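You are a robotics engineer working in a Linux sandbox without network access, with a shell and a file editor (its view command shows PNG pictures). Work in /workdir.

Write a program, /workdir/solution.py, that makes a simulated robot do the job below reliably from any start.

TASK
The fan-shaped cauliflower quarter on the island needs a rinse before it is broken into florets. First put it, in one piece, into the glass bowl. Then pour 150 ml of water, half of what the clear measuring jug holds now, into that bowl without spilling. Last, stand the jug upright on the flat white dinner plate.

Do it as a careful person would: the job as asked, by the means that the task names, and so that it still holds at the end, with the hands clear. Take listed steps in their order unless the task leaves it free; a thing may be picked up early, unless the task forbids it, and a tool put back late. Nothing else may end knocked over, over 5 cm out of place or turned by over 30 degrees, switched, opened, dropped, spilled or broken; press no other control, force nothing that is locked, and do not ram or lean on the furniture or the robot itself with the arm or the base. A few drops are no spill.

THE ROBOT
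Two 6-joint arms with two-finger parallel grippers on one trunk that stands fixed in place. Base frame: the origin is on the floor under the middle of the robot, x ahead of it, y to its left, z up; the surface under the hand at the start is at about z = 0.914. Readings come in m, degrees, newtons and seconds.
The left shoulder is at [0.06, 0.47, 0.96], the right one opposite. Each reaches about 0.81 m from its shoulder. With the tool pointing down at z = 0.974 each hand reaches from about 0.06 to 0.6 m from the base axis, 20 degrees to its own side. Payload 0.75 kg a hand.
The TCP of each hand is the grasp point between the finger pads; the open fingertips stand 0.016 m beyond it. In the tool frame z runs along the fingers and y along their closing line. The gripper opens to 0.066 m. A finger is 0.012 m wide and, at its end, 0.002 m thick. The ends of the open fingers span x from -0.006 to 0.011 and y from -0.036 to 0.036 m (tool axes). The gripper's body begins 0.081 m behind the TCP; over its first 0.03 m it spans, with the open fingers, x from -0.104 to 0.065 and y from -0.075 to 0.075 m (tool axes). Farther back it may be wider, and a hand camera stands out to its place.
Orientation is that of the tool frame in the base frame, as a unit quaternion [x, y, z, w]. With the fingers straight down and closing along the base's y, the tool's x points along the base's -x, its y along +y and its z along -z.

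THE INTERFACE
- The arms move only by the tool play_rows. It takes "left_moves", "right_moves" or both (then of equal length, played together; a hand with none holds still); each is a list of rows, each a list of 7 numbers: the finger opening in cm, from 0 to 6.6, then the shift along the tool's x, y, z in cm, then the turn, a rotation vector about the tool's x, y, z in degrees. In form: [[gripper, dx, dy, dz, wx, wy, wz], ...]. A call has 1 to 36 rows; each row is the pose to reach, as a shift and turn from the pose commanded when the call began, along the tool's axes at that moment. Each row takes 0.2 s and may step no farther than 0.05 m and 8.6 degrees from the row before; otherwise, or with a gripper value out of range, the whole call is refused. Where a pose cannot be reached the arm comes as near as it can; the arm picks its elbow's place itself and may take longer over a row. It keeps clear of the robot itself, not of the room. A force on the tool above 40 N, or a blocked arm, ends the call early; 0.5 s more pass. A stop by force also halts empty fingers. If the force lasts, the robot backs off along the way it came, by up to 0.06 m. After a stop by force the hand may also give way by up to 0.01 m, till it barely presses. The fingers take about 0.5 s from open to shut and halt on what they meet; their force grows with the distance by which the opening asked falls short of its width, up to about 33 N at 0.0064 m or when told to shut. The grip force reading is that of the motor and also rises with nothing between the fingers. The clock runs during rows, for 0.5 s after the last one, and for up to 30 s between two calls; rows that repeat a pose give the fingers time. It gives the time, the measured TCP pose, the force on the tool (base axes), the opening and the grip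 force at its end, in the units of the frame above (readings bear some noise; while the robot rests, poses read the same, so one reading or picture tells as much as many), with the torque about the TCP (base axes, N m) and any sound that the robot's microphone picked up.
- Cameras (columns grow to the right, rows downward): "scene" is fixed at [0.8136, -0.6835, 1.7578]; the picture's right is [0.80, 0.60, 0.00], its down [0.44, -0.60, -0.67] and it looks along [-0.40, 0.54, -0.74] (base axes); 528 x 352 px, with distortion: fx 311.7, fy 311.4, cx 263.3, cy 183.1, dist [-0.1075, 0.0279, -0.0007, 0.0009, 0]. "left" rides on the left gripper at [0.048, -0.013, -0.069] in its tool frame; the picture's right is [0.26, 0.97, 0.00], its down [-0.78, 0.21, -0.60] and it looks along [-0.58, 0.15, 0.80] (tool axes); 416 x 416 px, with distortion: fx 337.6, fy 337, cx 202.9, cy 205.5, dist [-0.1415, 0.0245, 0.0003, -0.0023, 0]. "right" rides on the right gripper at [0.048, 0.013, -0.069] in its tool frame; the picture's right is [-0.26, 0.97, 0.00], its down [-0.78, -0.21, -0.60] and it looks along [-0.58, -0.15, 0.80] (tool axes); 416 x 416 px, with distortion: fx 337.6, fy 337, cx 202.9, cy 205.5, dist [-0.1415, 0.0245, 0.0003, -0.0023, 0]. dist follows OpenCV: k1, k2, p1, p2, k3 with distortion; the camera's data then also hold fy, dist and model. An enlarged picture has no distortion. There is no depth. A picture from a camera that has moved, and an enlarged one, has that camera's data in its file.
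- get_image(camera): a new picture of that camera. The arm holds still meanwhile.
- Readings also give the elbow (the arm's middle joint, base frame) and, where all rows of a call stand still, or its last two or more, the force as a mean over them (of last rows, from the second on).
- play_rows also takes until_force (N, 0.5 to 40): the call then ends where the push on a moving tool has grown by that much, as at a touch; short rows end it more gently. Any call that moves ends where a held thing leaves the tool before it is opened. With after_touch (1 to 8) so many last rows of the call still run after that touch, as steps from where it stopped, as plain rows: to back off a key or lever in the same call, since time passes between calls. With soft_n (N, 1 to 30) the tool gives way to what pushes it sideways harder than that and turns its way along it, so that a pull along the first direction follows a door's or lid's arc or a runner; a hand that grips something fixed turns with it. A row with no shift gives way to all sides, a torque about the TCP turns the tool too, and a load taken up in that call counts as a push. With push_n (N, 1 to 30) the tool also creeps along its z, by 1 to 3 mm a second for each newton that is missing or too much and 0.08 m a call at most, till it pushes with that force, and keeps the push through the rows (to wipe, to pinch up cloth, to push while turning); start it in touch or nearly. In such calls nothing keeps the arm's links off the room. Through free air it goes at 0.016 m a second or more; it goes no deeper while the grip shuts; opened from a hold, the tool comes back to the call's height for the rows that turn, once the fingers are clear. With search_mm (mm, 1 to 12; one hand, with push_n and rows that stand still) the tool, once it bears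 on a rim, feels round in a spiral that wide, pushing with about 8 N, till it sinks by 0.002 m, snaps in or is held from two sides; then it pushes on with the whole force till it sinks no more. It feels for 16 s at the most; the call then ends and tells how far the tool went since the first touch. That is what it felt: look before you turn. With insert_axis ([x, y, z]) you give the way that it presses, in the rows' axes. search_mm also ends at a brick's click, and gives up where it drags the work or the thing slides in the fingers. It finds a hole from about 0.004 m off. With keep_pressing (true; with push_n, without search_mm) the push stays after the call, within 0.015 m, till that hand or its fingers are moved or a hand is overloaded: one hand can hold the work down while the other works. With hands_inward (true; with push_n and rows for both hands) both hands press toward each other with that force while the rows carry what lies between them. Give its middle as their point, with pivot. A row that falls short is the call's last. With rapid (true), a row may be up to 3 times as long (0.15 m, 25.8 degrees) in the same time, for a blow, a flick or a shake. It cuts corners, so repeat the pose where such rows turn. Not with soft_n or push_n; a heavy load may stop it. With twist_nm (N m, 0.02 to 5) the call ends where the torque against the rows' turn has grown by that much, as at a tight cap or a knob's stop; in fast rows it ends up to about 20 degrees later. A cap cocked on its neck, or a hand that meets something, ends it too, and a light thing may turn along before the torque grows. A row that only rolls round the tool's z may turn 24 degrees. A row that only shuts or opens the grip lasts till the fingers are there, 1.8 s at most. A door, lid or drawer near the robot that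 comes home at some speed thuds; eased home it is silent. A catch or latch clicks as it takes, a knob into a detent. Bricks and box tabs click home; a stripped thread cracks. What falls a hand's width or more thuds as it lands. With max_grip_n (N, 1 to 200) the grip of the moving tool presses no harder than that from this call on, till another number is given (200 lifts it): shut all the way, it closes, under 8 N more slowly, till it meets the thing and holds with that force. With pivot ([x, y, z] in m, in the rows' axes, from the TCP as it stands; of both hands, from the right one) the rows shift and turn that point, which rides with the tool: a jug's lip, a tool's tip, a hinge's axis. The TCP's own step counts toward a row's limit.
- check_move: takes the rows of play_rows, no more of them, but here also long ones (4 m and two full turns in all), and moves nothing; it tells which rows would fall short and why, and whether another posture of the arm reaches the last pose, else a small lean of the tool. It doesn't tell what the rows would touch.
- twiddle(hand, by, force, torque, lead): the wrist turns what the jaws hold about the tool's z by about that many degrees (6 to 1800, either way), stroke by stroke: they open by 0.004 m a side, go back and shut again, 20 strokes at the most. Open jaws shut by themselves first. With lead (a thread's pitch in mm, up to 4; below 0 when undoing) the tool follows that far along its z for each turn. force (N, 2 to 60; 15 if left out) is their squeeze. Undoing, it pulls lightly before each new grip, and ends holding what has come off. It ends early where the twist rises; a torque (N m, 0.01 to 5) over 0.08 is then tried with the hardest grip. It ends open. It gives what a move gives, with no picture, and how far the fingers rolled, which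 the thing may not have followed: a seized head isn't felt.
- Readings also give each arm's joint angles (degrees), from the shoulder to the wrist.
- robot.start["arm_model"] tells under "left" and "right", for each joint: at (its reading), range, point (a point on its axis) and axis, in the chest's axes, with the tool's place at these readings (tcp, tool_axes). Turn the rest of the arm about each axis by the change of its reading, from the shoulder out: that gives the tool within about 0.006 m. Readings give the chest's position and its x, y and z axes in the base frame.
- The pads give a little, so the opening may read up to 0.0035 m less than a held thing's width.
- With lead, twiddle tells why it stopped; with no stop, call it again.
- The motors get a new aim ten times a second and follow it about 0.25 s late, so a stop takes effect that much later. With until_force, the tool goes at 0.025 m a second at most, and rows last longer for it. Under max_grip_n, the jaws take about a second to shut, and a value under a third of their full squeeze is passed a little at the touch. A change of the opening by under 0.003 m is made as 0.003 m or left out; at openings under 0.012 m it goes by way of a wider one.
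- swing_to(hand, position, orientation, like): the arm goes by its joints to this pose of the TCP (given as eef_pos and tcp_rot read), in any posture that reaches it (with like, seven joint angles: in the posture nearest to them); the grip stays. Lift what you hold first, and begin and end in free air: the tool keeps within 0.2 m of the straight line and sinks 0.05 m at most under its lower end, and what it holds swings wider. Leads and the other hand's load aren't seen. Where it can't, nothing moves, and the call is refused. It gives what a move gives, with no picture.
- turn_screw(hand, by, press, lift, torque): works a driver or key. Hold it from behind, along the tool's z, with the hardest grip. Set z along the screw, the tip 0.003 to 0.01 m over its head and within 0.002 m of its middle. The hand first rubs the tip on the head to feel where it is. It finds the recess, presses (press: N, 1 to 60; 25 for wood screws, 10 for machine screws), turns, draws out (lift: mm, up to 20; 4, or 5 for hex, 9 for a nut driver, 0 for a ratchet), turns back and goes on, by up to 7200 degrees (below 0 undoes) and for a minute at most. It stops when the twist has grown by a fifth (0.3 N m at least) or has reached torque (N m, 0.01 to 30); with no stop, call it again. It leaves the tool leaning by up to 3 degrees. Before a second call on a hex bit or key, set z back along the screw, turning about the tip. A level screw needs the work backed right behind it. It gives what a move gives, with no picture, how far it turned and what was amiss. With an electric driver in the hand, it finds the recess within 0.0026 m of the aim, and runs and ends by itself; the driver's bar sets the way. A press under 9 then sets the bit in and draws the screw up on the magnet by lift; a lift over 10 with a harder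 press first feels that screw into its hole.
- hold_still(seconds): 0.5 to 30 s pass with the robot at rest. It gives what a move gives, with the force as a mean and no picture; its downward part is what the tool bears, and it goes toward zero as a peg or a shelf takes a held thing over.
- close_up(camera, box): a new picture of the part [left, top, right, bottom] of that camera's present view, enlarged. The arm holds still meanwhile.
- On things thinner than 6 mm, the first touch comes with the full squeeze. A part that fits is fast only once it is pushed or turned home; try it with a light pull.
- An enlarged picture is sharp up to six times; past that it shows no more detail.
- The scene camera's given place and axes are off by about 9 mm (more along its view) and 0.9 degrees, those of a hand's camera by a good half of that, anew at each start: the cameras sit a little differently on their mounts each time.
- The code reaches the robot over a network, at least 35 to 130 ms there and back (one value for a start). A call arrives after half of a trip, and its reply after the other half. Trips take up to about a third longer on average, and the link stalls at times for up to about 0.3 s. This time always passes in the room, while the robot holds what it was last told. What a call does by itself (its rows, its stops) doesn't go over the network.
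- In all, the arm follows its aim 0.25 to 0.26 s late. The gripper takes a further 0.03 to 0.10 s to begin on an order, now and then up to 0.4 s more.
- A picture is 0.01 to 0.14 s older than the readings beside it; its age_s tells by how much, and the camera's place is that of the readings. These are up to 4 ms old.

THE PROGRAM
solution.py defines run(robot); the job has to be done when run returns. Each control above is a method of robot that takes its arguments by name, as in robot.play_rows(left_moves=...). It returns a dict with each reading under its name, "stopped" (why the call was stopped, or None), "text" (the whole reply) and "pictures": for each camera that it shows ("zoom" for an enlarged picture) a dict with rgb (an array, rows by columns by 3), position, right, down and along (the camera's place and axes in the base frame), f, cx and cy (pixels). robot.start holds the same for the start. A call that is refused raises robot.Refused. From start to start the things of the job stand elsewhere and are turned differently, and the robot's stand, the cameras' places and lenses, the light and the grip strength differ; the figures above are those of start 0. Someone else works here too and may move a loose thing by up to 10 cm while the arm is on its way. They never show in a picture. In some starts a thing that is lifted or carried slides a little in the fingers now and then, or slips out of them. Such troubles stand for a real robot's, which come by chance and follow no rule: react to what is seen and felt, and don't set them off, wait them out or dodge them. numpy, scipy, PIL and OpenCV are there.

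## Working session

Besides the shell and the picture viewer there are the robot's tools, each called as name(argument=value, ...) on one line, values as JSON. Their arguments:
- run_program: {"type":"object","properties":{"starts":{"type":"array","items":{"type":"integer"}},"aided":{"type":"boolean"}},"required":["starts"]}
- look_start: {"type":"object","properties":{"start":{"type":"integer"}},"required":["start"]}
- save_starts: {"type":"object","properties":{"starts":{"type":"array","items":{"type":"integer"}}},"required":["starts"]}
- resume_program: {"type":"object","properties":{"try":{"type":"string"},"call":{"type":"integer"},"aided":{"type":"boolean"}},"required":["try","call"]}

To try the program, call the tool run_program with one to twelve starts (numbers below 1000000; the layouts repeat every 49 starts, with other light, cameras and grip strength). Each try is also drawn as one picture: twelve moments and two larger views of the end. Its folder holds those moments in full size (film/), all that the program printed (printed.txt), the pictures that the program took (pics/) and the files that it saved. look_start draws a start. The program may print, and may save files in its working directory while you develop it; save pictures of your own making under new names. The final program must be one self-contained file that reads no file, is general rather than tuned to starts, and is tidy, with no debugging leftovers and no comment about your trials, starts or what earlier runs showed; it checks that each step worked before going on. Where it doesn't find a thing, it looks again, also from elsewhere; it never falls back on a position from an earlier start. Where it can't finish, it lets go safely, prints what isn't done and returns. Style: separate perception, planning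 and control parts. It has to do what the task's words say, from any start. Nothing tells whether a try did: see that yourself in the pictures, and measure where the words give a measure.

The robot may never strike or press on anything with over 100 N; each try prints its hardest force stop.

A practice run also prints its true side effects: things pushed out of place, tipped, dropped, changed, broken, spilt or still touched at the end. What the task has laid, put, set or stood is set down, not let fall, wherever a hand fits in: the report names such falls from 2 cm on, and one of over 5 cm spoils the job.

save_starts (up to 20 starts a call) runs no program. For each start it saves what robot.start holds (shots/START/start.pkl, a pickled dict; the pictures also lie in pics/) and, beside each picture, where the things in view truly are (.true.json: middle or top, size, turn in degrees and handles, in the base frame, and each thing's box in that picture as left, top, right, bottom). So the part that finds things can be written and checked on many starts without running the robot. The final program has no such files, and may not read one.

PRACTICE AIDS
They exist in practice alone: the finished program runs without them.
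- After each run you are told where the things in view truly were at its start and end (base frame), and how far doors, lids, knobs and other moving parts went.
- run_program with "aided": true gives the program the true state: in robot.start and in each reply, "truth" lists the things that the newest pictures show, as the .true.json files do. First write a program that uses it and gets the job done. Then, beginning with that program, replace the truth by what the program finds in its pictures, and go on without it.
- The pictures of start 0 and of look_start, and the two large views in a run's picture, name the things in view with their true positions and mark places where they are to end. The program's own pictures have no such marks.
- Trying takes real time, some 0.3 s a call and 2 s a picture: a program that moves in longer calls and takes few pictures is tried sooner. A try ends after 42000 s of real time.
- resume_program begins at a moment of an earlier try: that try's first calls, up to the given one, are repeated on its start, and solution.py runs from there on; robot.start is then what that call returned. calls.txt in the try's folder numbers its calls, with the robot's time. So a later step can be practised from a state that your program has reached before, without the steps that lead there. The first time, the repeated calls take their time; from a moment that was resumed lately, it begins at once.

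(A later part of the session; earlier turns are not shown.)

View /workdir/view/a.png

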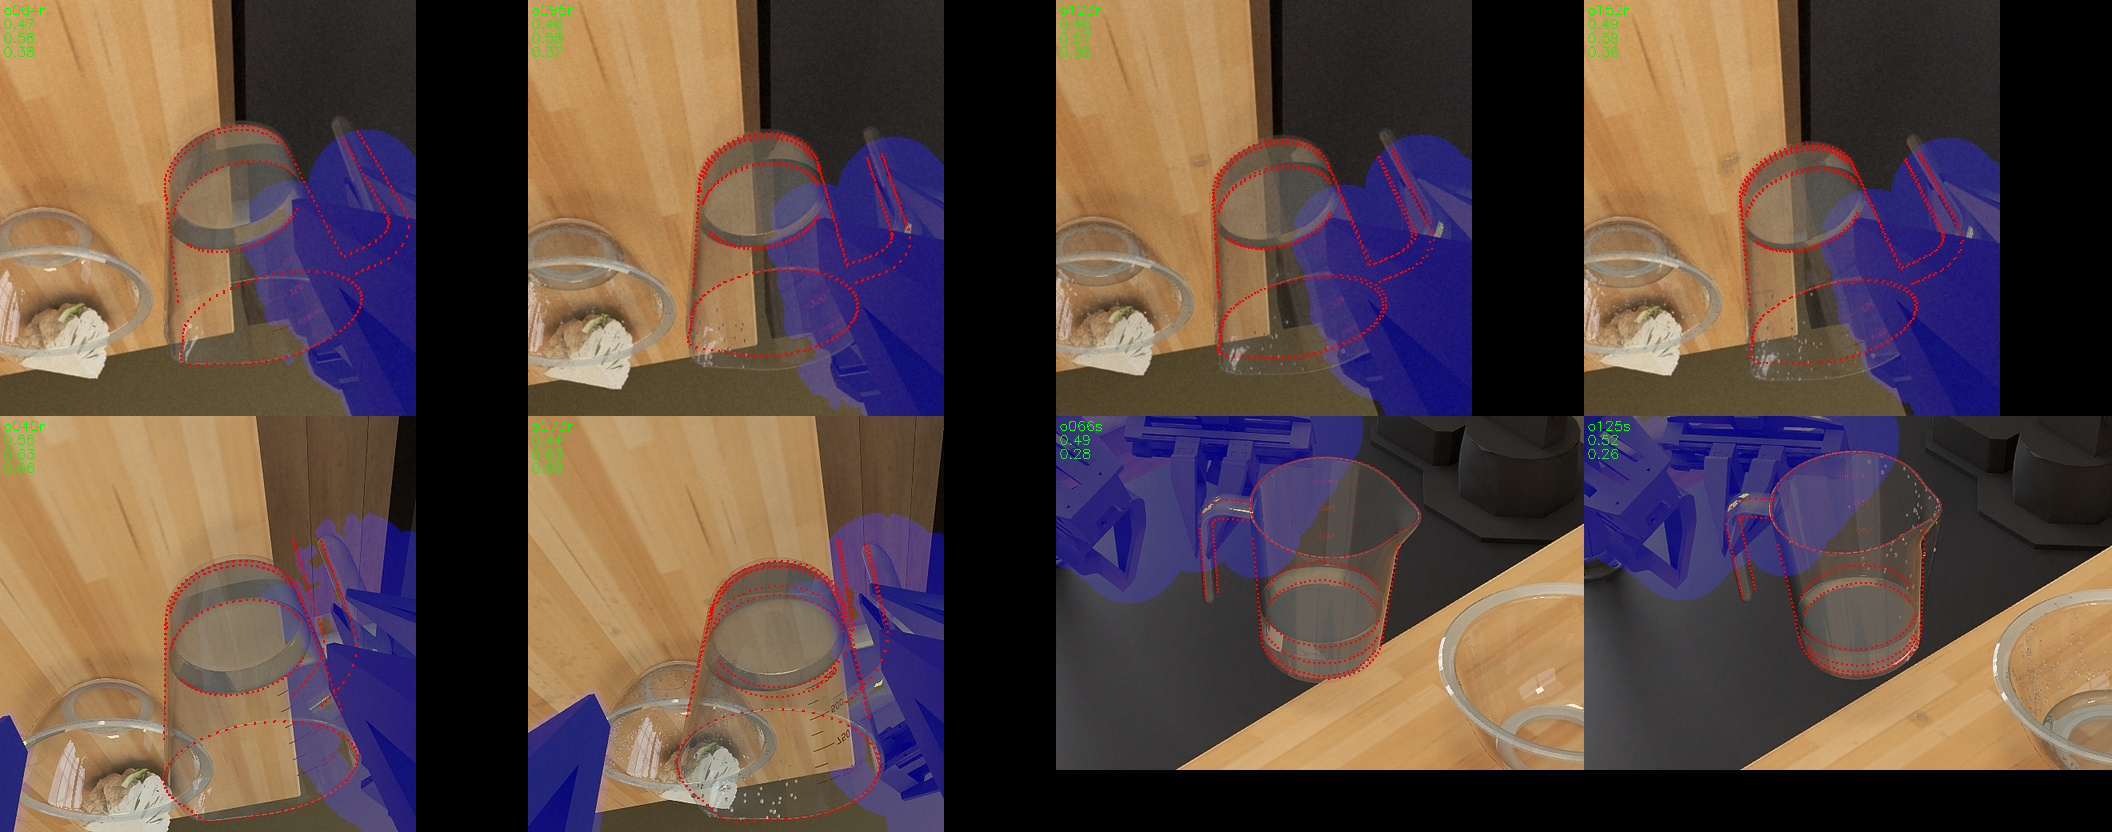

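```bash
cd /workdir; wc -l src/*; ls dev; ls runs | tail -8
```

```text
  131 src/a_geometry.py
  246 src/c_edges.py
  215 src/d_shapes.py
  116 src/e_find.py
   49 src/ee_cameras.py
  176 src/f_arm.py
  282 src/g_plan.py
  150 src/h_control.py
  198 src/i_workspace.py
  292 src/j_job.py
 1855 total
base.py
bowlfit.py
dbg.py
e1.py
e2.py
e3.py
e4.py
e5.py
e6.py
e7.py
e8.py
e9.py
ed.py
faceA.png
faceB.png
faceT.png
fing.py
gsearch.py
gsearch2.py
hull.npz
j.py
jugfit.pkl
jugfit.py
lg.sh
lib.py
mk.sh
mkd.sh
near.py
pick.py
planes.pkl
planes.py
q.py
qm.pkl
qm2.py
qmodel.py
recon.pkl
recon.py
recon2.pkl
recon2.py
sheet.py
surf.npz
t_routes.py
tile.py
views.pkl
x1.py
x2.py
x3.py
025_start3
025_start4
026_start22
026_start3
026_start4
027_start22
027_start3
027_start4
```

```bash
cd /workdir; cat src/a_geometry* src/c_edges* src/d_shapes*
```

```text
import collections
import copy
import heapq
import itertools

import cv2
import numpy as np
from scipy import ndimage
from scipy.spatial.transform import Rotation

# ----------------------------------------------------------------------------
# Geometry
# ----------------------------------------------------------------------------

X, Y, Z = np.eye(3)
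TABLE = 0.914
PORTION = 150.0


def unit(v):
    v = np.asarray(v, float)
    return v / (np.linalg.norm(v, axis=-1, keepdims=True) + 1e-12)


def heading(deg):
    """Level unit vector(s) at the given bearing."""
    a = np.radians(deg)
    return np.stack([np.cos(a), np.sin(a), np.zeros_like(a)], -1)


def bearing(v):
    return float(np.degrees(np.arctan2(v[1], v[0])))


def wrap(deg):
    return (deg + 180.0) % 360.0 - 180.0


def rotation(rotvec_deg):
    return cv2.Rodrigues(np.radians(np.asarray(rotvec_deg, float)))[0]


def rotvec(matrix):
    return Rotation.from_matrix(matrix[:3, :3]).as_rotvec(degrees=True)


def pose(turn=np.eye(3), place=(0, 0, 0)):
    T = np.eye(4)
    T[:3, :3], T[:3, 3] = turn, place
    return T


def inverse(T):
    return np.linalg.inv(T)


def apply(T, points):
    return np.asarray(points, float) @ T[:3, :3].T + T[:3, 3]


def frame(z_axis, y_axis, place):
    """The pose with this z axis whose y axis is nearest to the given one."""
    z = unit(z_axis)
    y = unit(y_axis - z * np.dot(y_axis, z))
    return pose(np.column_stack([np.cross(y, z), y, z]), place)


def aimed(towards, pitch, place):
    """The tool pointing at a bearing and pitched down, its fingers closing level."""
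    ahead = heading(towards)
    return frame(ahead * np.cos(np.radians(pitch)) - Z * np.sin(np.radians(pitch)), np.cross(Z, ahead), place)


def shifted(T, by):
    return pose(T[:3, :3], T[:3, 3] + by)


def backed(T, distance):
    """The tool pose drawn back along its own fingers."""
    return shifted(T, -distance * T[:3, 2])


def turned(T, rotvec_deg, centre):
    R = rotation(rotvec_deg)
    return pose(R @ T[:3, :3], centre + R @ (T[:3, 3] - centre))


def spins(T, angles):
    return [turned(T, Z * a, T[:3, 3]) for a in angles]


def upright_turn(T):
    """The shortest turn from upright to the lean of T."""
    return pose(rotation(unit(np.cross(Z, T[:3, 2])) * tilt_of(T)))


def standing(place, yaw=0.0, height=TABLE):
    return pose(rotation(Z * yaw), (place[0], place[1], height))


def yaw_of(T):
    return bearing(T[:3, 0])


def tilt_of(T):
    return float(np.degrees(np.arccos(np.clip(T[2, 2], -1, 1))))


def gap(A, B):
    """Distance (m) and angle (degrees) between two poses."""
    return np.linalg.norm(A[:3, 3] - B[:3, 3]), np.linalg.norm(rotvec(inverse(A) @ B))


def level_distance(a, b):
    return float(np.hypot(a[0] - b[0], a[1] - b[1]))


def between(A, B, step, turn):
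    """Poses after A up to B, at most step (m) and turn (degrees) apart."""
    distance, angle = gap(A, B)
    count = max(1, int(np.ceil(max(distance / step, angle / turn))))
    spin = rotvec(inverse(A) @ B)
    return [pose(A[:3, :3] @ rotation(spin * s), A[:3, 3] + (B[:3, 3] - A[:3, 3]) * s)
            for s in np.arange(1, count + 1) / count]


def through(poses, step, turn):
    """The path from the first pose through the others, in short steps."""
    return poses[:1] + [T for A, B in zip(poses, poses[1:]) for T in between(A, B, step, turn)]


# ----------------------------------------------------------------------------
# Perception: pictures, and outlines fitted to their edges
# ----------------------------------------------------------------------------

# What an edge looks like: the mix of log colour channels that falls when it is
# crossed outwards, or None for any step or thin line.
PALE = (-0.7, 0.0, 1.0)
DARK = (-1.0, 0.0, 0.0)
LINE = None


class View:
    """A picture with its camera; doubt is how far the camera's height (m) and tilt (degrees) may be off."""

    def __init__(self, picture, doubt=(0.009, 1.0)):
        self.doubt = doubt
        axes = np.column_stack([picture[k] for k in ("right", "down", "along")])
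        self.pose = pose(Rotation.from_matrix(axes).as_matrix(), picture["position"])
        self.focal = np.array([picture["f"], picture.get("fy", picture["f"])], float)
        self.centre = np.array([picture["cx"], picture["cy"]], float)
        self.lens = np.array(picture.get("dist", np.zeros(5)), float)
        self.rgb = np.asarray(picture["rgb"])
        self.size = np.array(self.rgb.shape[1::-1])
        self.log = cv2.GaussianBlur(np.log(self.rgb.astype(np.float32) + 15), (0, 0), 0.6)
        self.hidden = np.zeros(self.rgb.shape[:2], bool)
        self.edges = {}

    @property
    def eye(self):
        return self.pose[:3, 3]

    def halved(self):
        """The same view at half the resolution, in which soft edges are sharper."""
        half = copy.copy(self)
        half.rgb = cv2.resize(self.rgb, None, fx=0.5, fy=0.5, interpolation=cv2.INTER_AREA)
        half.focal, half.centre, half.size = self.focal / 2, self.centre / 2 - 0.25, self.size // 2
        half.log, half.hidden, half.edges = np.log(half.rgb.astype(np.float32) + 15), self.hidden[::2, ::2], {}
        return half

    def project(self, points):
        local = apply(inverse(self.pose), points)
        depth = np.maximum(local[..., 2], 1e-3)
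        x, y = local[..., 0] / depth, local[..., 1] / depth
        k1, k2, p1, p2 = self.lens[:4]
        r2 = np.minimum(x * x + y * y, 2.0)
        scale = 1 + k1 * r2 + k2 * r2 * r2
        u = x * scale + 2 * p1 * x * y + p2 * (r2 + 2 * x * x)
        v = y * scale + p1 * (r2 + 2 * y * y) + 2 * p2 * x * y
        return np.stack([u, v], -1) * self.focal + self.centre

    def hide_arm(self, balls):
        """Disregard what is dark in and around the balls that cover an arm."""
        discs = np.zeros(self.hidden.shape, np.uint8)
        for ball in balls[apply(inverse(self.pose), balls[:, :3])[:, 2] > 0.05]:
            u, v = np.clip(self.project(ball[:3]), -5000, 5000).astype(int).tolist()
            cv2.circle(discs, (u, v), int(self.scale(ball[:3]) * (ball[3] + 0.02)), 1, -1)
        dark = ndimage.binary_opening((discs > 0) & (self.log.max(axis=2) < np.log(110)), iterations=2)
        self.hidden |= ndimage.binary_dilation(dark, iterations=4)

    def hide_solid(self, corners):
        """Disregard the part of the picture that a convex solid covers."""
        cover = np.zeros(self.hidden.shape, np.uint8)
        cv2.fillConvexPoly(cover, cv2.convexHull(self.project(corners).astype(np.int32)), 1)
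        self.hidden |= ndimage.binary_dilation(cover, iterations=5)

    def scale(self, point):
        """Pixels to the metre at a point."""
        return self.focal[0] / max((point - self.eye) @ self.pose[:3, 2], 0.02)

    def frames(self, pixels, margin=2):
        return np.all((pixels > margin) & (pixels < self.size - 1 - margin), axis=-1)

    def shows(self, pixels):
        u, v = np.moveaxis(np.clip(pixels, 0, self.size - 1).astype(int), -1, 0)
        return self.frames(pixels) & ~self.hidden[v, u]

    def sample(self, pixels, image=None):
        image = self.log if image is None else image
        grid = pixels.reshape(len(pixels), -1, 2).astype(np.float32)
        values = cv2.remap(image, grid, None, cv2.INTER_LINEAR, borderMode=cv2.BORDER_REPLICATE)
        return values.reshape(pixels.shape[:-1] + image.shape[2:])

    def edge_profiles(self, pixels, normals, kind, reach):
        """Edge strength (0 to 1) at each offset from -reach to reach along the normals."""
        across = np.arange(-reach - 4, reach + 5)
        line = pixels[:, None] + across[None, :, None] * normals[:, None]
        sideways = normals[:, None, ::-1] * (1, -1)
        strip = np.mean([self.sample(line + s * sideways) for s in (-3, -1.5, 0, 1.5, 3)], axis=0)
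        if kind is LINE:
            slope = ndimage.gaussian_filter1d(strip, 0.8, axis=1, order=1)
            bend = ndimage.correlate1d(strip, [-0.3, -0.15, 0.9, -0.15, -0.3], axis=1)
            energy = np.sqrt(np.mean(slope ** 2 + bend ** 2, axis=2))
            half = 0.025
        else:
            energy = np.maximum(-ndimage.gaussian_filter1d(strip @ kind, 0.8, axis=1, order=1), 0)
            half = 0.04
        crest = energy / (ndimage.maximum_filter1d(energy, 5, axis=1) + 1e-9)
        strength = energy ** 2 / (energy ** 2 + half ** 2) * crest ** 4
        return (strength * self.shows(line))[:, 4:-4]

    def edge_maps(self, kind, slack):
        """For each of 12 directions of the normal, how clearly such an edge passes within slack pixels."""
        if kind not in self.edges:
            image = self.log if kind is LINE else self.log @ np.float32(kind)[:, None]
            du, dv, duu, duv, dvv = (ndimage.gaussian_filter(image, (0.7, 0.7, 0), order=order) for order in
                                     ((0, 1, 0), (1, 0, 0), (0, 2, 0), (1, 1, 0), (2, 0, 0)))
            maps = []
            for c, s, _ in heading(np.arange(12) * 30.0).astype(np.float32):
                stroke = np.zeros((7, 7), np.float32)
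                for k in np.linspace(-3, 3, 13):
                    stroke[round(3 + k * c), round(3 - k * s)] += 1 / 13
                slope = cv2.filter2D(c * du + s * dv, -1, stroke)
                if kind is LINE:
                    bend = cv2.filter2D(c * c * duu + 2 * c * s * duv + s * s * dvv, -1, stroke)
                    power = np.mean(slope ** 2 + bend ** 2, axis=2) / 0.025 ** 2
                else:
                    power = np.minimum(slope, 0) ** 2 / 0.04 ** 2
                maps.append(power / (power + 1) * ~self.hidden)
            self.edges[kind] = maps
        disc = cv2.getStructuringElement(cv2.MORPH_ELLIPSE, (2 * slack + 1,) * 2)
        maps = np.array([cv2.dilate(m, disc) for m in self.edges[kind]])
        return maps - 0.35 * (np.roll(maps, 3, axis=0) + np.roll(maps, -3, axis=0))


class Curve:
    """Points on an edge, each with the edge's direction and a direction that leads outwards."""

    def __init__(self, points, along, outward, kind):
        self.points, self.along, self.outward, self.kind = points, along, outward, kind

    @classmethod
    def through(cls, corners, inside, kind, spacing=0.003):
        """The polyline through the corners; inside is a point on its inner side."""
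        corners = np.asarray(corners, float)
        points, along = [], []
        for a, b in zip(corners, corners[1:]):
            count = max(1, round(np.linalg.norm(b - a) / spacing))
            points += [a + (b - a) * (i + 0.5) / count for i in range(count)]
            along += [unit(b - a)] * count
        return cls(np.array(points), np.array(along), unit(np.array(points) - inside), kind)

    @classmethod
    def ring(cls, radius, height, kind, count=72):
        outward = heading(np.arange(count) * 360 / count)
        points = outward * np.reshape(radius, (-1, 1)) + Z * height
        return cls(points, unit(np.roll(points, -1, 0) - np.roll(points, 1, 0)), outward, kind)

    def part(self, keep, outward=None):
        outward = self.outward[keep] if outward is None else np.tile(outward, (keep.sum(), 1))
        return Curve(self.points[keep], self.along[keep], outward, self.kind)

    def tube(self, eye, axis, half_along_axis, half_across):
        """The two edges that the eye sees of a bar of oval section which follows this curve."""
        sideways = unit(np.cross(self.along, eye - self.points))
        across = np.cross(self.along, axis)
        edge = ((sideways @ axis)[:, None] * axis * half_along_axis ** 2
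                + np.sum(sideways * across, axis=1, keepdims=True) * across * half_across ** 2)
        edge /= np.sqrt(np.sum(edge * sideways, axis=1, keepdims=True))
        return [Curve(self.points + s * edge, self.along, s * sideways, self.kind) for s in (-1, 1)]

    def seen(self, view, T):
        """Pixels and outward normals of the curve on a thing at pose T."""
        pixels, ahead, out = view.project(apply(T, [self.points, self.points + 1e-4 * self.along,
                                                    self.points + 1e-4 * self.outward]))
        normals = unit(ahead - pixels)[:, ::-1] * (1, -1)
        flip = np.sum(normals * (out - pixels), axis=1) < 0
        return pixels, np.where(flip[:, None], -normals, normals)


def outline_of(shape, view, T):
    return shape(apply(inverse(T), view.eye))


def agreement(view, shape, T, slack=1):
    """How well (0 to 1) the shape's outline at pose T lies on the picture's edges."""
    total = count = 0
    for curve in outline_of(shape, view, T):
        pixels, normals = curve.seen(view, T)
        total += view.edge_profiles(pixels, normals, curve.kind, slack).max(axis=1).sum()
        count += np.where(view.shows(pixels), 1.0, 0.3).sum()
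    return total / max(count, 1)


def align(view, shape, placed, spread, widest):
    """Pull an outline onto the picture's edges, searching ever more narrowly from widest pixels down.

    placed(x) is the thing's pose for the unknowns x, expected at 0 with the given spread.
    """
    spread = np.asarray(spread, float)
    x = np.zeros(len(spread))
    for width in (w for w in (12, 10, 8, 6, 4, 3, 2, 1.5, 1, 1) if w <= widest):
        T = placed(x * spread)
        nudged = [placed((x + 0.01 * e) * spread) for e in np.eye(len(x))]
        offsets = np.arange(-int(3 * width), int(3 * width) + 1)
        slopes, profiles = [], []
        for curve in outline_of(shape, view, T):
            pixels, normals = curve.seen(view, T)
            moved = view.project(np.array([apply(N, curve.points) for N in nudged])) - pixels
            slopes.append(np.sum(moved * normals, axis=2).T / 0.01)
            profiles.append(view.edge_profiles(pixels, normals, curve.kind, offsets[-1]))
        slope, profile = np.vstack(slopes), np.vstack(profiles)
        step = np.zeros(len(x))
        for _ in range(5):
            pull = profile * np.exp(-0.5 * ((offsets - (slope @ step)[:, None]) / width) ** 2)
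            mass = pull.sum(axis=1) + 1e-9
            weight = 0.3 * mass / (mass + 0.3) / width ** 2
            target = pull @ offsets / mass
            step = np.linalg.solve(slope.T @ (slope * weight[:, None]) + np.eye(len(x)),
                                   slope.T @ (weight * target) - x)
        x = x + step
    return placed(x * spread)


def scan(view, shape, guesses, reach, step, keep):
    """Slide each guessed pose over a level grid; the best places, well apart, come first."""
    middle = apply(guesses[0], np.vstack([c.points for c in outline_of(shape, view, guesses[0])]).mean(axis=0))
    slack = max(1, round(0.6 * step * view.scale(middle)))
    xs, ys = (np.arange(-r, r + step / 2, step) for r in np.broadcast_to(reach, 2))
    grid = np.stack(np.broadcast_arrays(xs[:, None], ys, 0.0), -1).reshape(-1, 3)
    grid = grid[view.frames(view.project(middle + grid), -0.3 * view.size[1])]
    tiles = np.round(grid / 0.2) @ (1000, 1, 0)
    scores, maps = np.zeros((len(guesses), len(grid))), {}
    for (i, guess), tile in itertools.product(enumerate(guesses), np.unique(tiles)):
        shifts = grid[tiles == tile]
        T = shifted(guess, shifts.mean(axis=0))
        total = count = 0
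        for curve in outline_of(shape, view, T):
            if curve.kind not in maps:
                maps[curve.kind] = view.edge_maps(curve.kind, slack)
            normals = curve.seen(view, T)[1][::2]
            direction = np.round(np.arctan2(normals[:, 1], normals[:, 0]) * 6 / np.pi).astype(int) % 12
            pixels = view.project(apply(guess, curve.points[::2]) + shifts[:, None])
            u, v = np.moveaxis(np.clip(pixels + 0.5, 0, view.size - 1).astype(int), -1, 0)
            shown = view.shows(pixels)
            total = total + np.sum(maps[curve.kind][direction, v, u] * shown, axis=1)
            count = count + np.sum(np.where(shown, 1.0, 0.4), axis=1)
        scores[i, tiles == tile] = total / count
    found = []
    while len(found) < keep and scores.size and scores.max() > 0:
        i, j = np.unravel_index(scores.argmax(), scores.shape)
        found.append((scores[i, j], shifted(guesses[i], grid[j])))
        alike = np.array([gap(guesses[i], g)[1] < 25 for g in guesses])
        scores[np.ix_(alike, np.linalg.norm(grid - grid[j], axis=1) < 4 * step)] = 0
    return found


# ----------------------------------------------------------------------------
# Perception: the shapes of the things
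# ----------------------------------------------------------------------------


def finger_outline(_eye):
    """The open fingers as their own camera sees them (tool frame)."""
    corners = np.array([(10.7, 42.9, 0), (8.3, 32.9, 16), (-3, 33.5, 16), (-9.7, 33.5, -25)]) / 1000
    return [Curve.through(corners * (1, side, 1), np.array([0.003, side * 0.037, 0]), DARK, 0.0012)
            for side in (-1, 1)]


def finger_solids(opening):
    """The corners of the two fingers (tool frame)."""
    corners = np.array([(8.3, 0, 16), (-3, 0, 16), (-9.7, 0, -25), (-14, 0, -50), (10.7, 10, 0), (15, 26, -26),
                        (5, 40, -50)]) / 1000
    return [(corners + Y * opening / 2) * (1, side, 1) for side in (-1, 1)]


class Thing:
    """A kind of thing: its outline, the cone that covers it (SOLID) and the ball that shows all of it (SIZE)."""

    SOLID = SIZE = None

    @classmethod
    def resting(cls, T):
        """The pose on the table that is nearest to T."""
        return standing(T[:3, 3])

    @classmethod
    def middle(cls, T):
        return apply(T, Z * cls.SOLID[2] / 2)

    @classmethod
    def search(cls, place, _level):
        """The poses and the outline with which to look for it in a wide picture."""
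        return [standing(place)], cls.outline


class Quarter(Thing):
    """The cauliflower quarter about its centre of mass, lying on its curd.

    Two fan-shaped cut faces and the flat coring cut between them, over a round curd.
    It also rests propped on its broad end, with the floret at its narrow end raised.
    """

    HEIGHT = 0.038
    PROPPED, PROPPED_HEIGHT = rotation((50.1, 18.2, -0.6)), 0.047
    SOLID = (0.06, 0.065, 0.12)
    SIZE = 0.08
    RIMS = [np.array(rim) / 1000 for rim in (
        [(48, -31, 40), (56, -32, 29), (62, -30, 18), (65, -24, 7), (66, -17, -3), (61, -4, -11),
         (57, 6, -15), (51, 16, -16), (45, 20, -12), (44, 26, -17), (41, 32, -20), (29, 46, -16),
         (20, 53, -11), (12, 57, -3), (7, 56, 6), (0, 65, 8), (-9, 73, 12), (-15, 73, 21), (-23, 69, 36)],
        [(-23, 69, 36), (-30, 68, 29), (-36, 65, 22), (-41, 57, 15), (-45, 47, 9), (-44, 38, 8),
         (-50, 37, 3), (-54, 32, -3), (-57, 21, -9), (-60, 12, -13), (-58, 2, -13), (-55, -3, -11),
         (-57, -10, -14), (-55, -24, -15), (-50, -37, -12), (-43, -48, -7), (-35, -51, 1),
         (-30, -57, 5), (-21, -60, 14), (-13, -59, 22), (-9, -55, 27)],
        [(-9, -55, 27), (0, -53, 29), (10, -47, 32), (20, -45, 34), (29, -41, 36), (41, -39, 38),
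         (48, -31, 40)])]
    NORMALS = unit([(0.717, 0.520, 0.464), (-0.714, -0.130, 0.688), (-0.181, -0.093, 0.979)])
    OFFSETS = np.array([0.0370, 0.0323, 0.0335])
    CURD = np.array([
        (15, -29, -35), (-22, 22, -33), (-20, -19, -38), (6, 31, -33), (-29, -36, -31), (16, -48, 2),
        (-36, 14, -32), (-33, -55, -6), (-37, 56, 5), (22, -50, 14), (-40, 20, -28), (25, 32, -29),
        (-4, 60, -6), (-46, -38, -20), (-7, 5, -38), (-48, -13, -23), (28, 41, -22)]) / 1000
    POINTS = np.vstack([CURD] + RIMS)
    RIM_CURVES = [Curve.through(rim, rim.mean(axis=0), PALE) for rim in RIMS]

    @classmethod
    def propped(cls, T):
        return tilt_of(T) > 25

    @classmethod
    def resting(cls, T):
        return pose(T[:3, :3], (*T[:2, 3], TABLE + (cls.PROPPED_HEIGHT if cls.propped(T) else cls.HEIGHT)))

    @classmethod
    def middle(cls, T):
        return T[:3, 3]

    @classmethod
    def search(cls, place, _level):
        return [T for turn in (np.eye(3), cls.PROPPED)
                for T in spins(cls.resting(pose(turn, place)), range(0, 360, 30))], cls.outline

    @classmethod
    def outline(cls, eye):
        facing = (cls.NORMALS @ eye - cls.OFFSETS) / np.linalg.norm(eye) > 0.1
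        curves = list(itertools.compress(cls.RIM_CURVES, facing))
        for fan, rim in zip(facing, cls.RIMS[:2]):
            if fan != facing[2]:
                curves.append(Curve.through(rim[[0, -1]], np.zeros(3), PALE))
        if facing[0] and facing[2]:
            curves.append(Curve.through(cls.RIMS[0][[0, -1]], np.zeros(3), LINE))
        local = apply(inverse(frame(-eye, np.roll(eye, 1) + X, eye)), cls.POINTS)
        hull = cv2.convexHull((local[:, :2] / local[:, 2:]).astype(np.float32), returnPoints=False).ravel()
        on_seen_rim = np.concatenate([np.zeros(len(cls.CURD), bool)]
                                     + [np.full(len(rim), f) for rim, f in zip(cls.RIMS, facing)])
        for pair in zip(hull, np.roll(hull, 1)):
            ends = cls.POINTS[list(pair)]
            if not on_seen_rim[list(pair)].all() and np.linalg.norm(ends[0] - ends[1]) < 0.08:
                curves.append(Curve.through(ends, np.zeros(3), PALE, 0.005))
        return curves


class Bowl(Thing):
    """The glass bowl about the middle of its foot: a thick rim above a foot ring."""

    RIM, FOOT = Curve.ring(0.0993, 0.091, PALE), Curve.ring(0.0444, 0.0048, PALE, 36)
    INSIDE = ((0.0, 0.04, 0.055, 0.068, 0.081, 0.093), (0.009, 0.009, 0.017, 0.032, 0.058, 0.094))
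    SOLID = (0.075, 0.106, 0.1)
    SIZE = 0.11

    @classmethod
    def outline(cls, eye):
        return cls.RIM.tube(eye, Z, 0.0028, 0.006) + cls.FOOT.tube(eye, Z, 0.0005, 0.0068)


class Plate(Thing):
    FLOOR, FLOOR_RADIUS = 0.008, 0.077
    EDGES = [Curve.ring(0.135, 0.024, PALE, 90), Curve.ring(FLOOR_RADIUS, 0.0064, LINE, 24)]
    SOLID = (0.135, 0.135, 0.026)
    SIZE = 0.14

    @classmethod
    def outline(cls, _eye):
        return cls.EDGES


class Block(Thing):
    """The round chopping block, which only has to be kept clear of."""

    EDGES = [Curve.ring(0.202, 0.079, LINE, 120)]
    SOLID = (0.205, 0.205, 0.082)
    SIZE = 0.21

    @classmethod
    def outline(cls, _eye):
        return cls.EDGES


class Jug(Thing):
    """The measuring jug about the middle of its base, with x towards the handle."""

    FOOT, TOP, HEIGHT = 0.0517, 0.060, 0.1434
    LIP = np.array([-0.0723, 0, HEIGHT])
    HANDLE = 0.0965
    FLOOR, BORE, FLARE = 0.0024, 0.049, 0.042
    SOLID = (0.053, 0.065, 0.145)
    SIZE = 0.1
    RIM = Curve.ring(TOP + 0.0123 * np.exp(-((np.arange(72) * 5 - 180) / 16) ** 2), HEIGHT, LINE)
    BAR = Curve.through([(TOP, 0, 0.1286)]
                        + [(0.0794 + 0.018 * np.sin(a), 0, 0.1104 + 0.018 * np.cos(a))
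                           for a in np.radians(np.arange(0, 91, 15))]
                        + [(0.0946, 0, 0.031)], np.zeros(3), LINE, 0.004)
    BAR_SECTION = (0.0094, 0.005)
    BALLS = np.array([(*(heading(a) * r + Z * z), 0.01) for a in range(0, 360, 30)
                      for r, z in ((0.042, 0.01), (0.044, 0.04), (0.046, 0.07), (0.05, 0.134))]
                     + [(0.095, 0, 0.04, 0.01), (0.095, 0, 0.08, 0.01), (-0.062, 0, 0.134, 0.01)])

    @classmethod
    def resting(cls, T):
        return standing(T[:3, 3], yaw_of(T))

    @classmethod
    def search(cls, place, level):
        rim = Curve.ring(cls.TOP, cls.HEIGHT, LINE, 48)
        return [standing(place)], lambda eye: [rim] + cls.walls(eye) + cls.water(eye, level)

    @classmethod
    def walls(cls, eye):
        base = Curve.ring(cls.FOOT, 0.001, LINE)
        slope = (cls.TOP - cls.FOOT) / cls.HEIGHT
        aside = np.degrees(np.arccos(np.clip((cls.FOOT + slope * eye[2]) / np.hypot(*eye[:2]), -1, 1)))
        flanks = [Curve.through([heading(bearing(eye) + s * aside) * (cls.FOOT + slope * z) + Z * z
                                 for z in (0, 0.115)], Z * 0.05, LINE, 0.005) for s in (-1, 1)]
        return [base.part(base.outward @ eye > 0)] + flanks

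    @classmethod
    def outline(cls, eye):
        return [cls.RIM] + cls.walls(eye) + cls.BAR.tube(eye, Y, *cls.BAR_SECTION)

    @classmethod
    def water(cls, eye, level):
        """The darker band that the water's side shows: its upper edge and its near lower edge."""
        top = Curve.ring(cls.BORE + cls.FLARE * (level - cls.FLOOR), level, DARK)
        near = top.outward @ unit(eye * (1, 1, 0))
        return [top.part(np.abs(near) > 0.35, Z), Curve.ring(cls.BORE, cls.FLOOR, DARK).part(near > 0.35, -Z)]

    @classmethod
    def filled(cls, level):
        return lambda eye: cls.outline(eye) + cls.water(eye, level)

    @classmethod
    def volume(cls, level, tilt=0.0):
        """Millilitres under a water surface that passes the lip's place at this height."""
        z = np.linspace(cls.FLOOR, cls.HEIGHT, 600)
        radius = cls.BORE + cls.FLARE * (z - cls.FLOOR)
        shore = cls.LIP[0] + (level - z) / max(np.tan(np.radians(tilt)), 1e-6)
        angle = np.arccos(np.clip(-shore / radius, -1, 1))
        return float(np.mean(radius ** 2 * (angle - np.sin(2 * angle) / 2)) * (z[-1] - z[0]) * 1e6)

    @classmethod
    def level(cls, volume):
        levels = np.linspace(cls.FLOOR, cls.HEIGHT, 50)
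        return float(np.interp(volume, [cls.volume(h) for h in levels], levels))

    @classmethod
    def tilt_leaving(cls, volume):
        """The tilt at which all but this many millilitres run out."""
        tilts = np.arange(80.0, 30, -1)
        return float(np.interp(volume, [cls.volume(cls.HEIGHT, t) for t in tilts], tilts))
```

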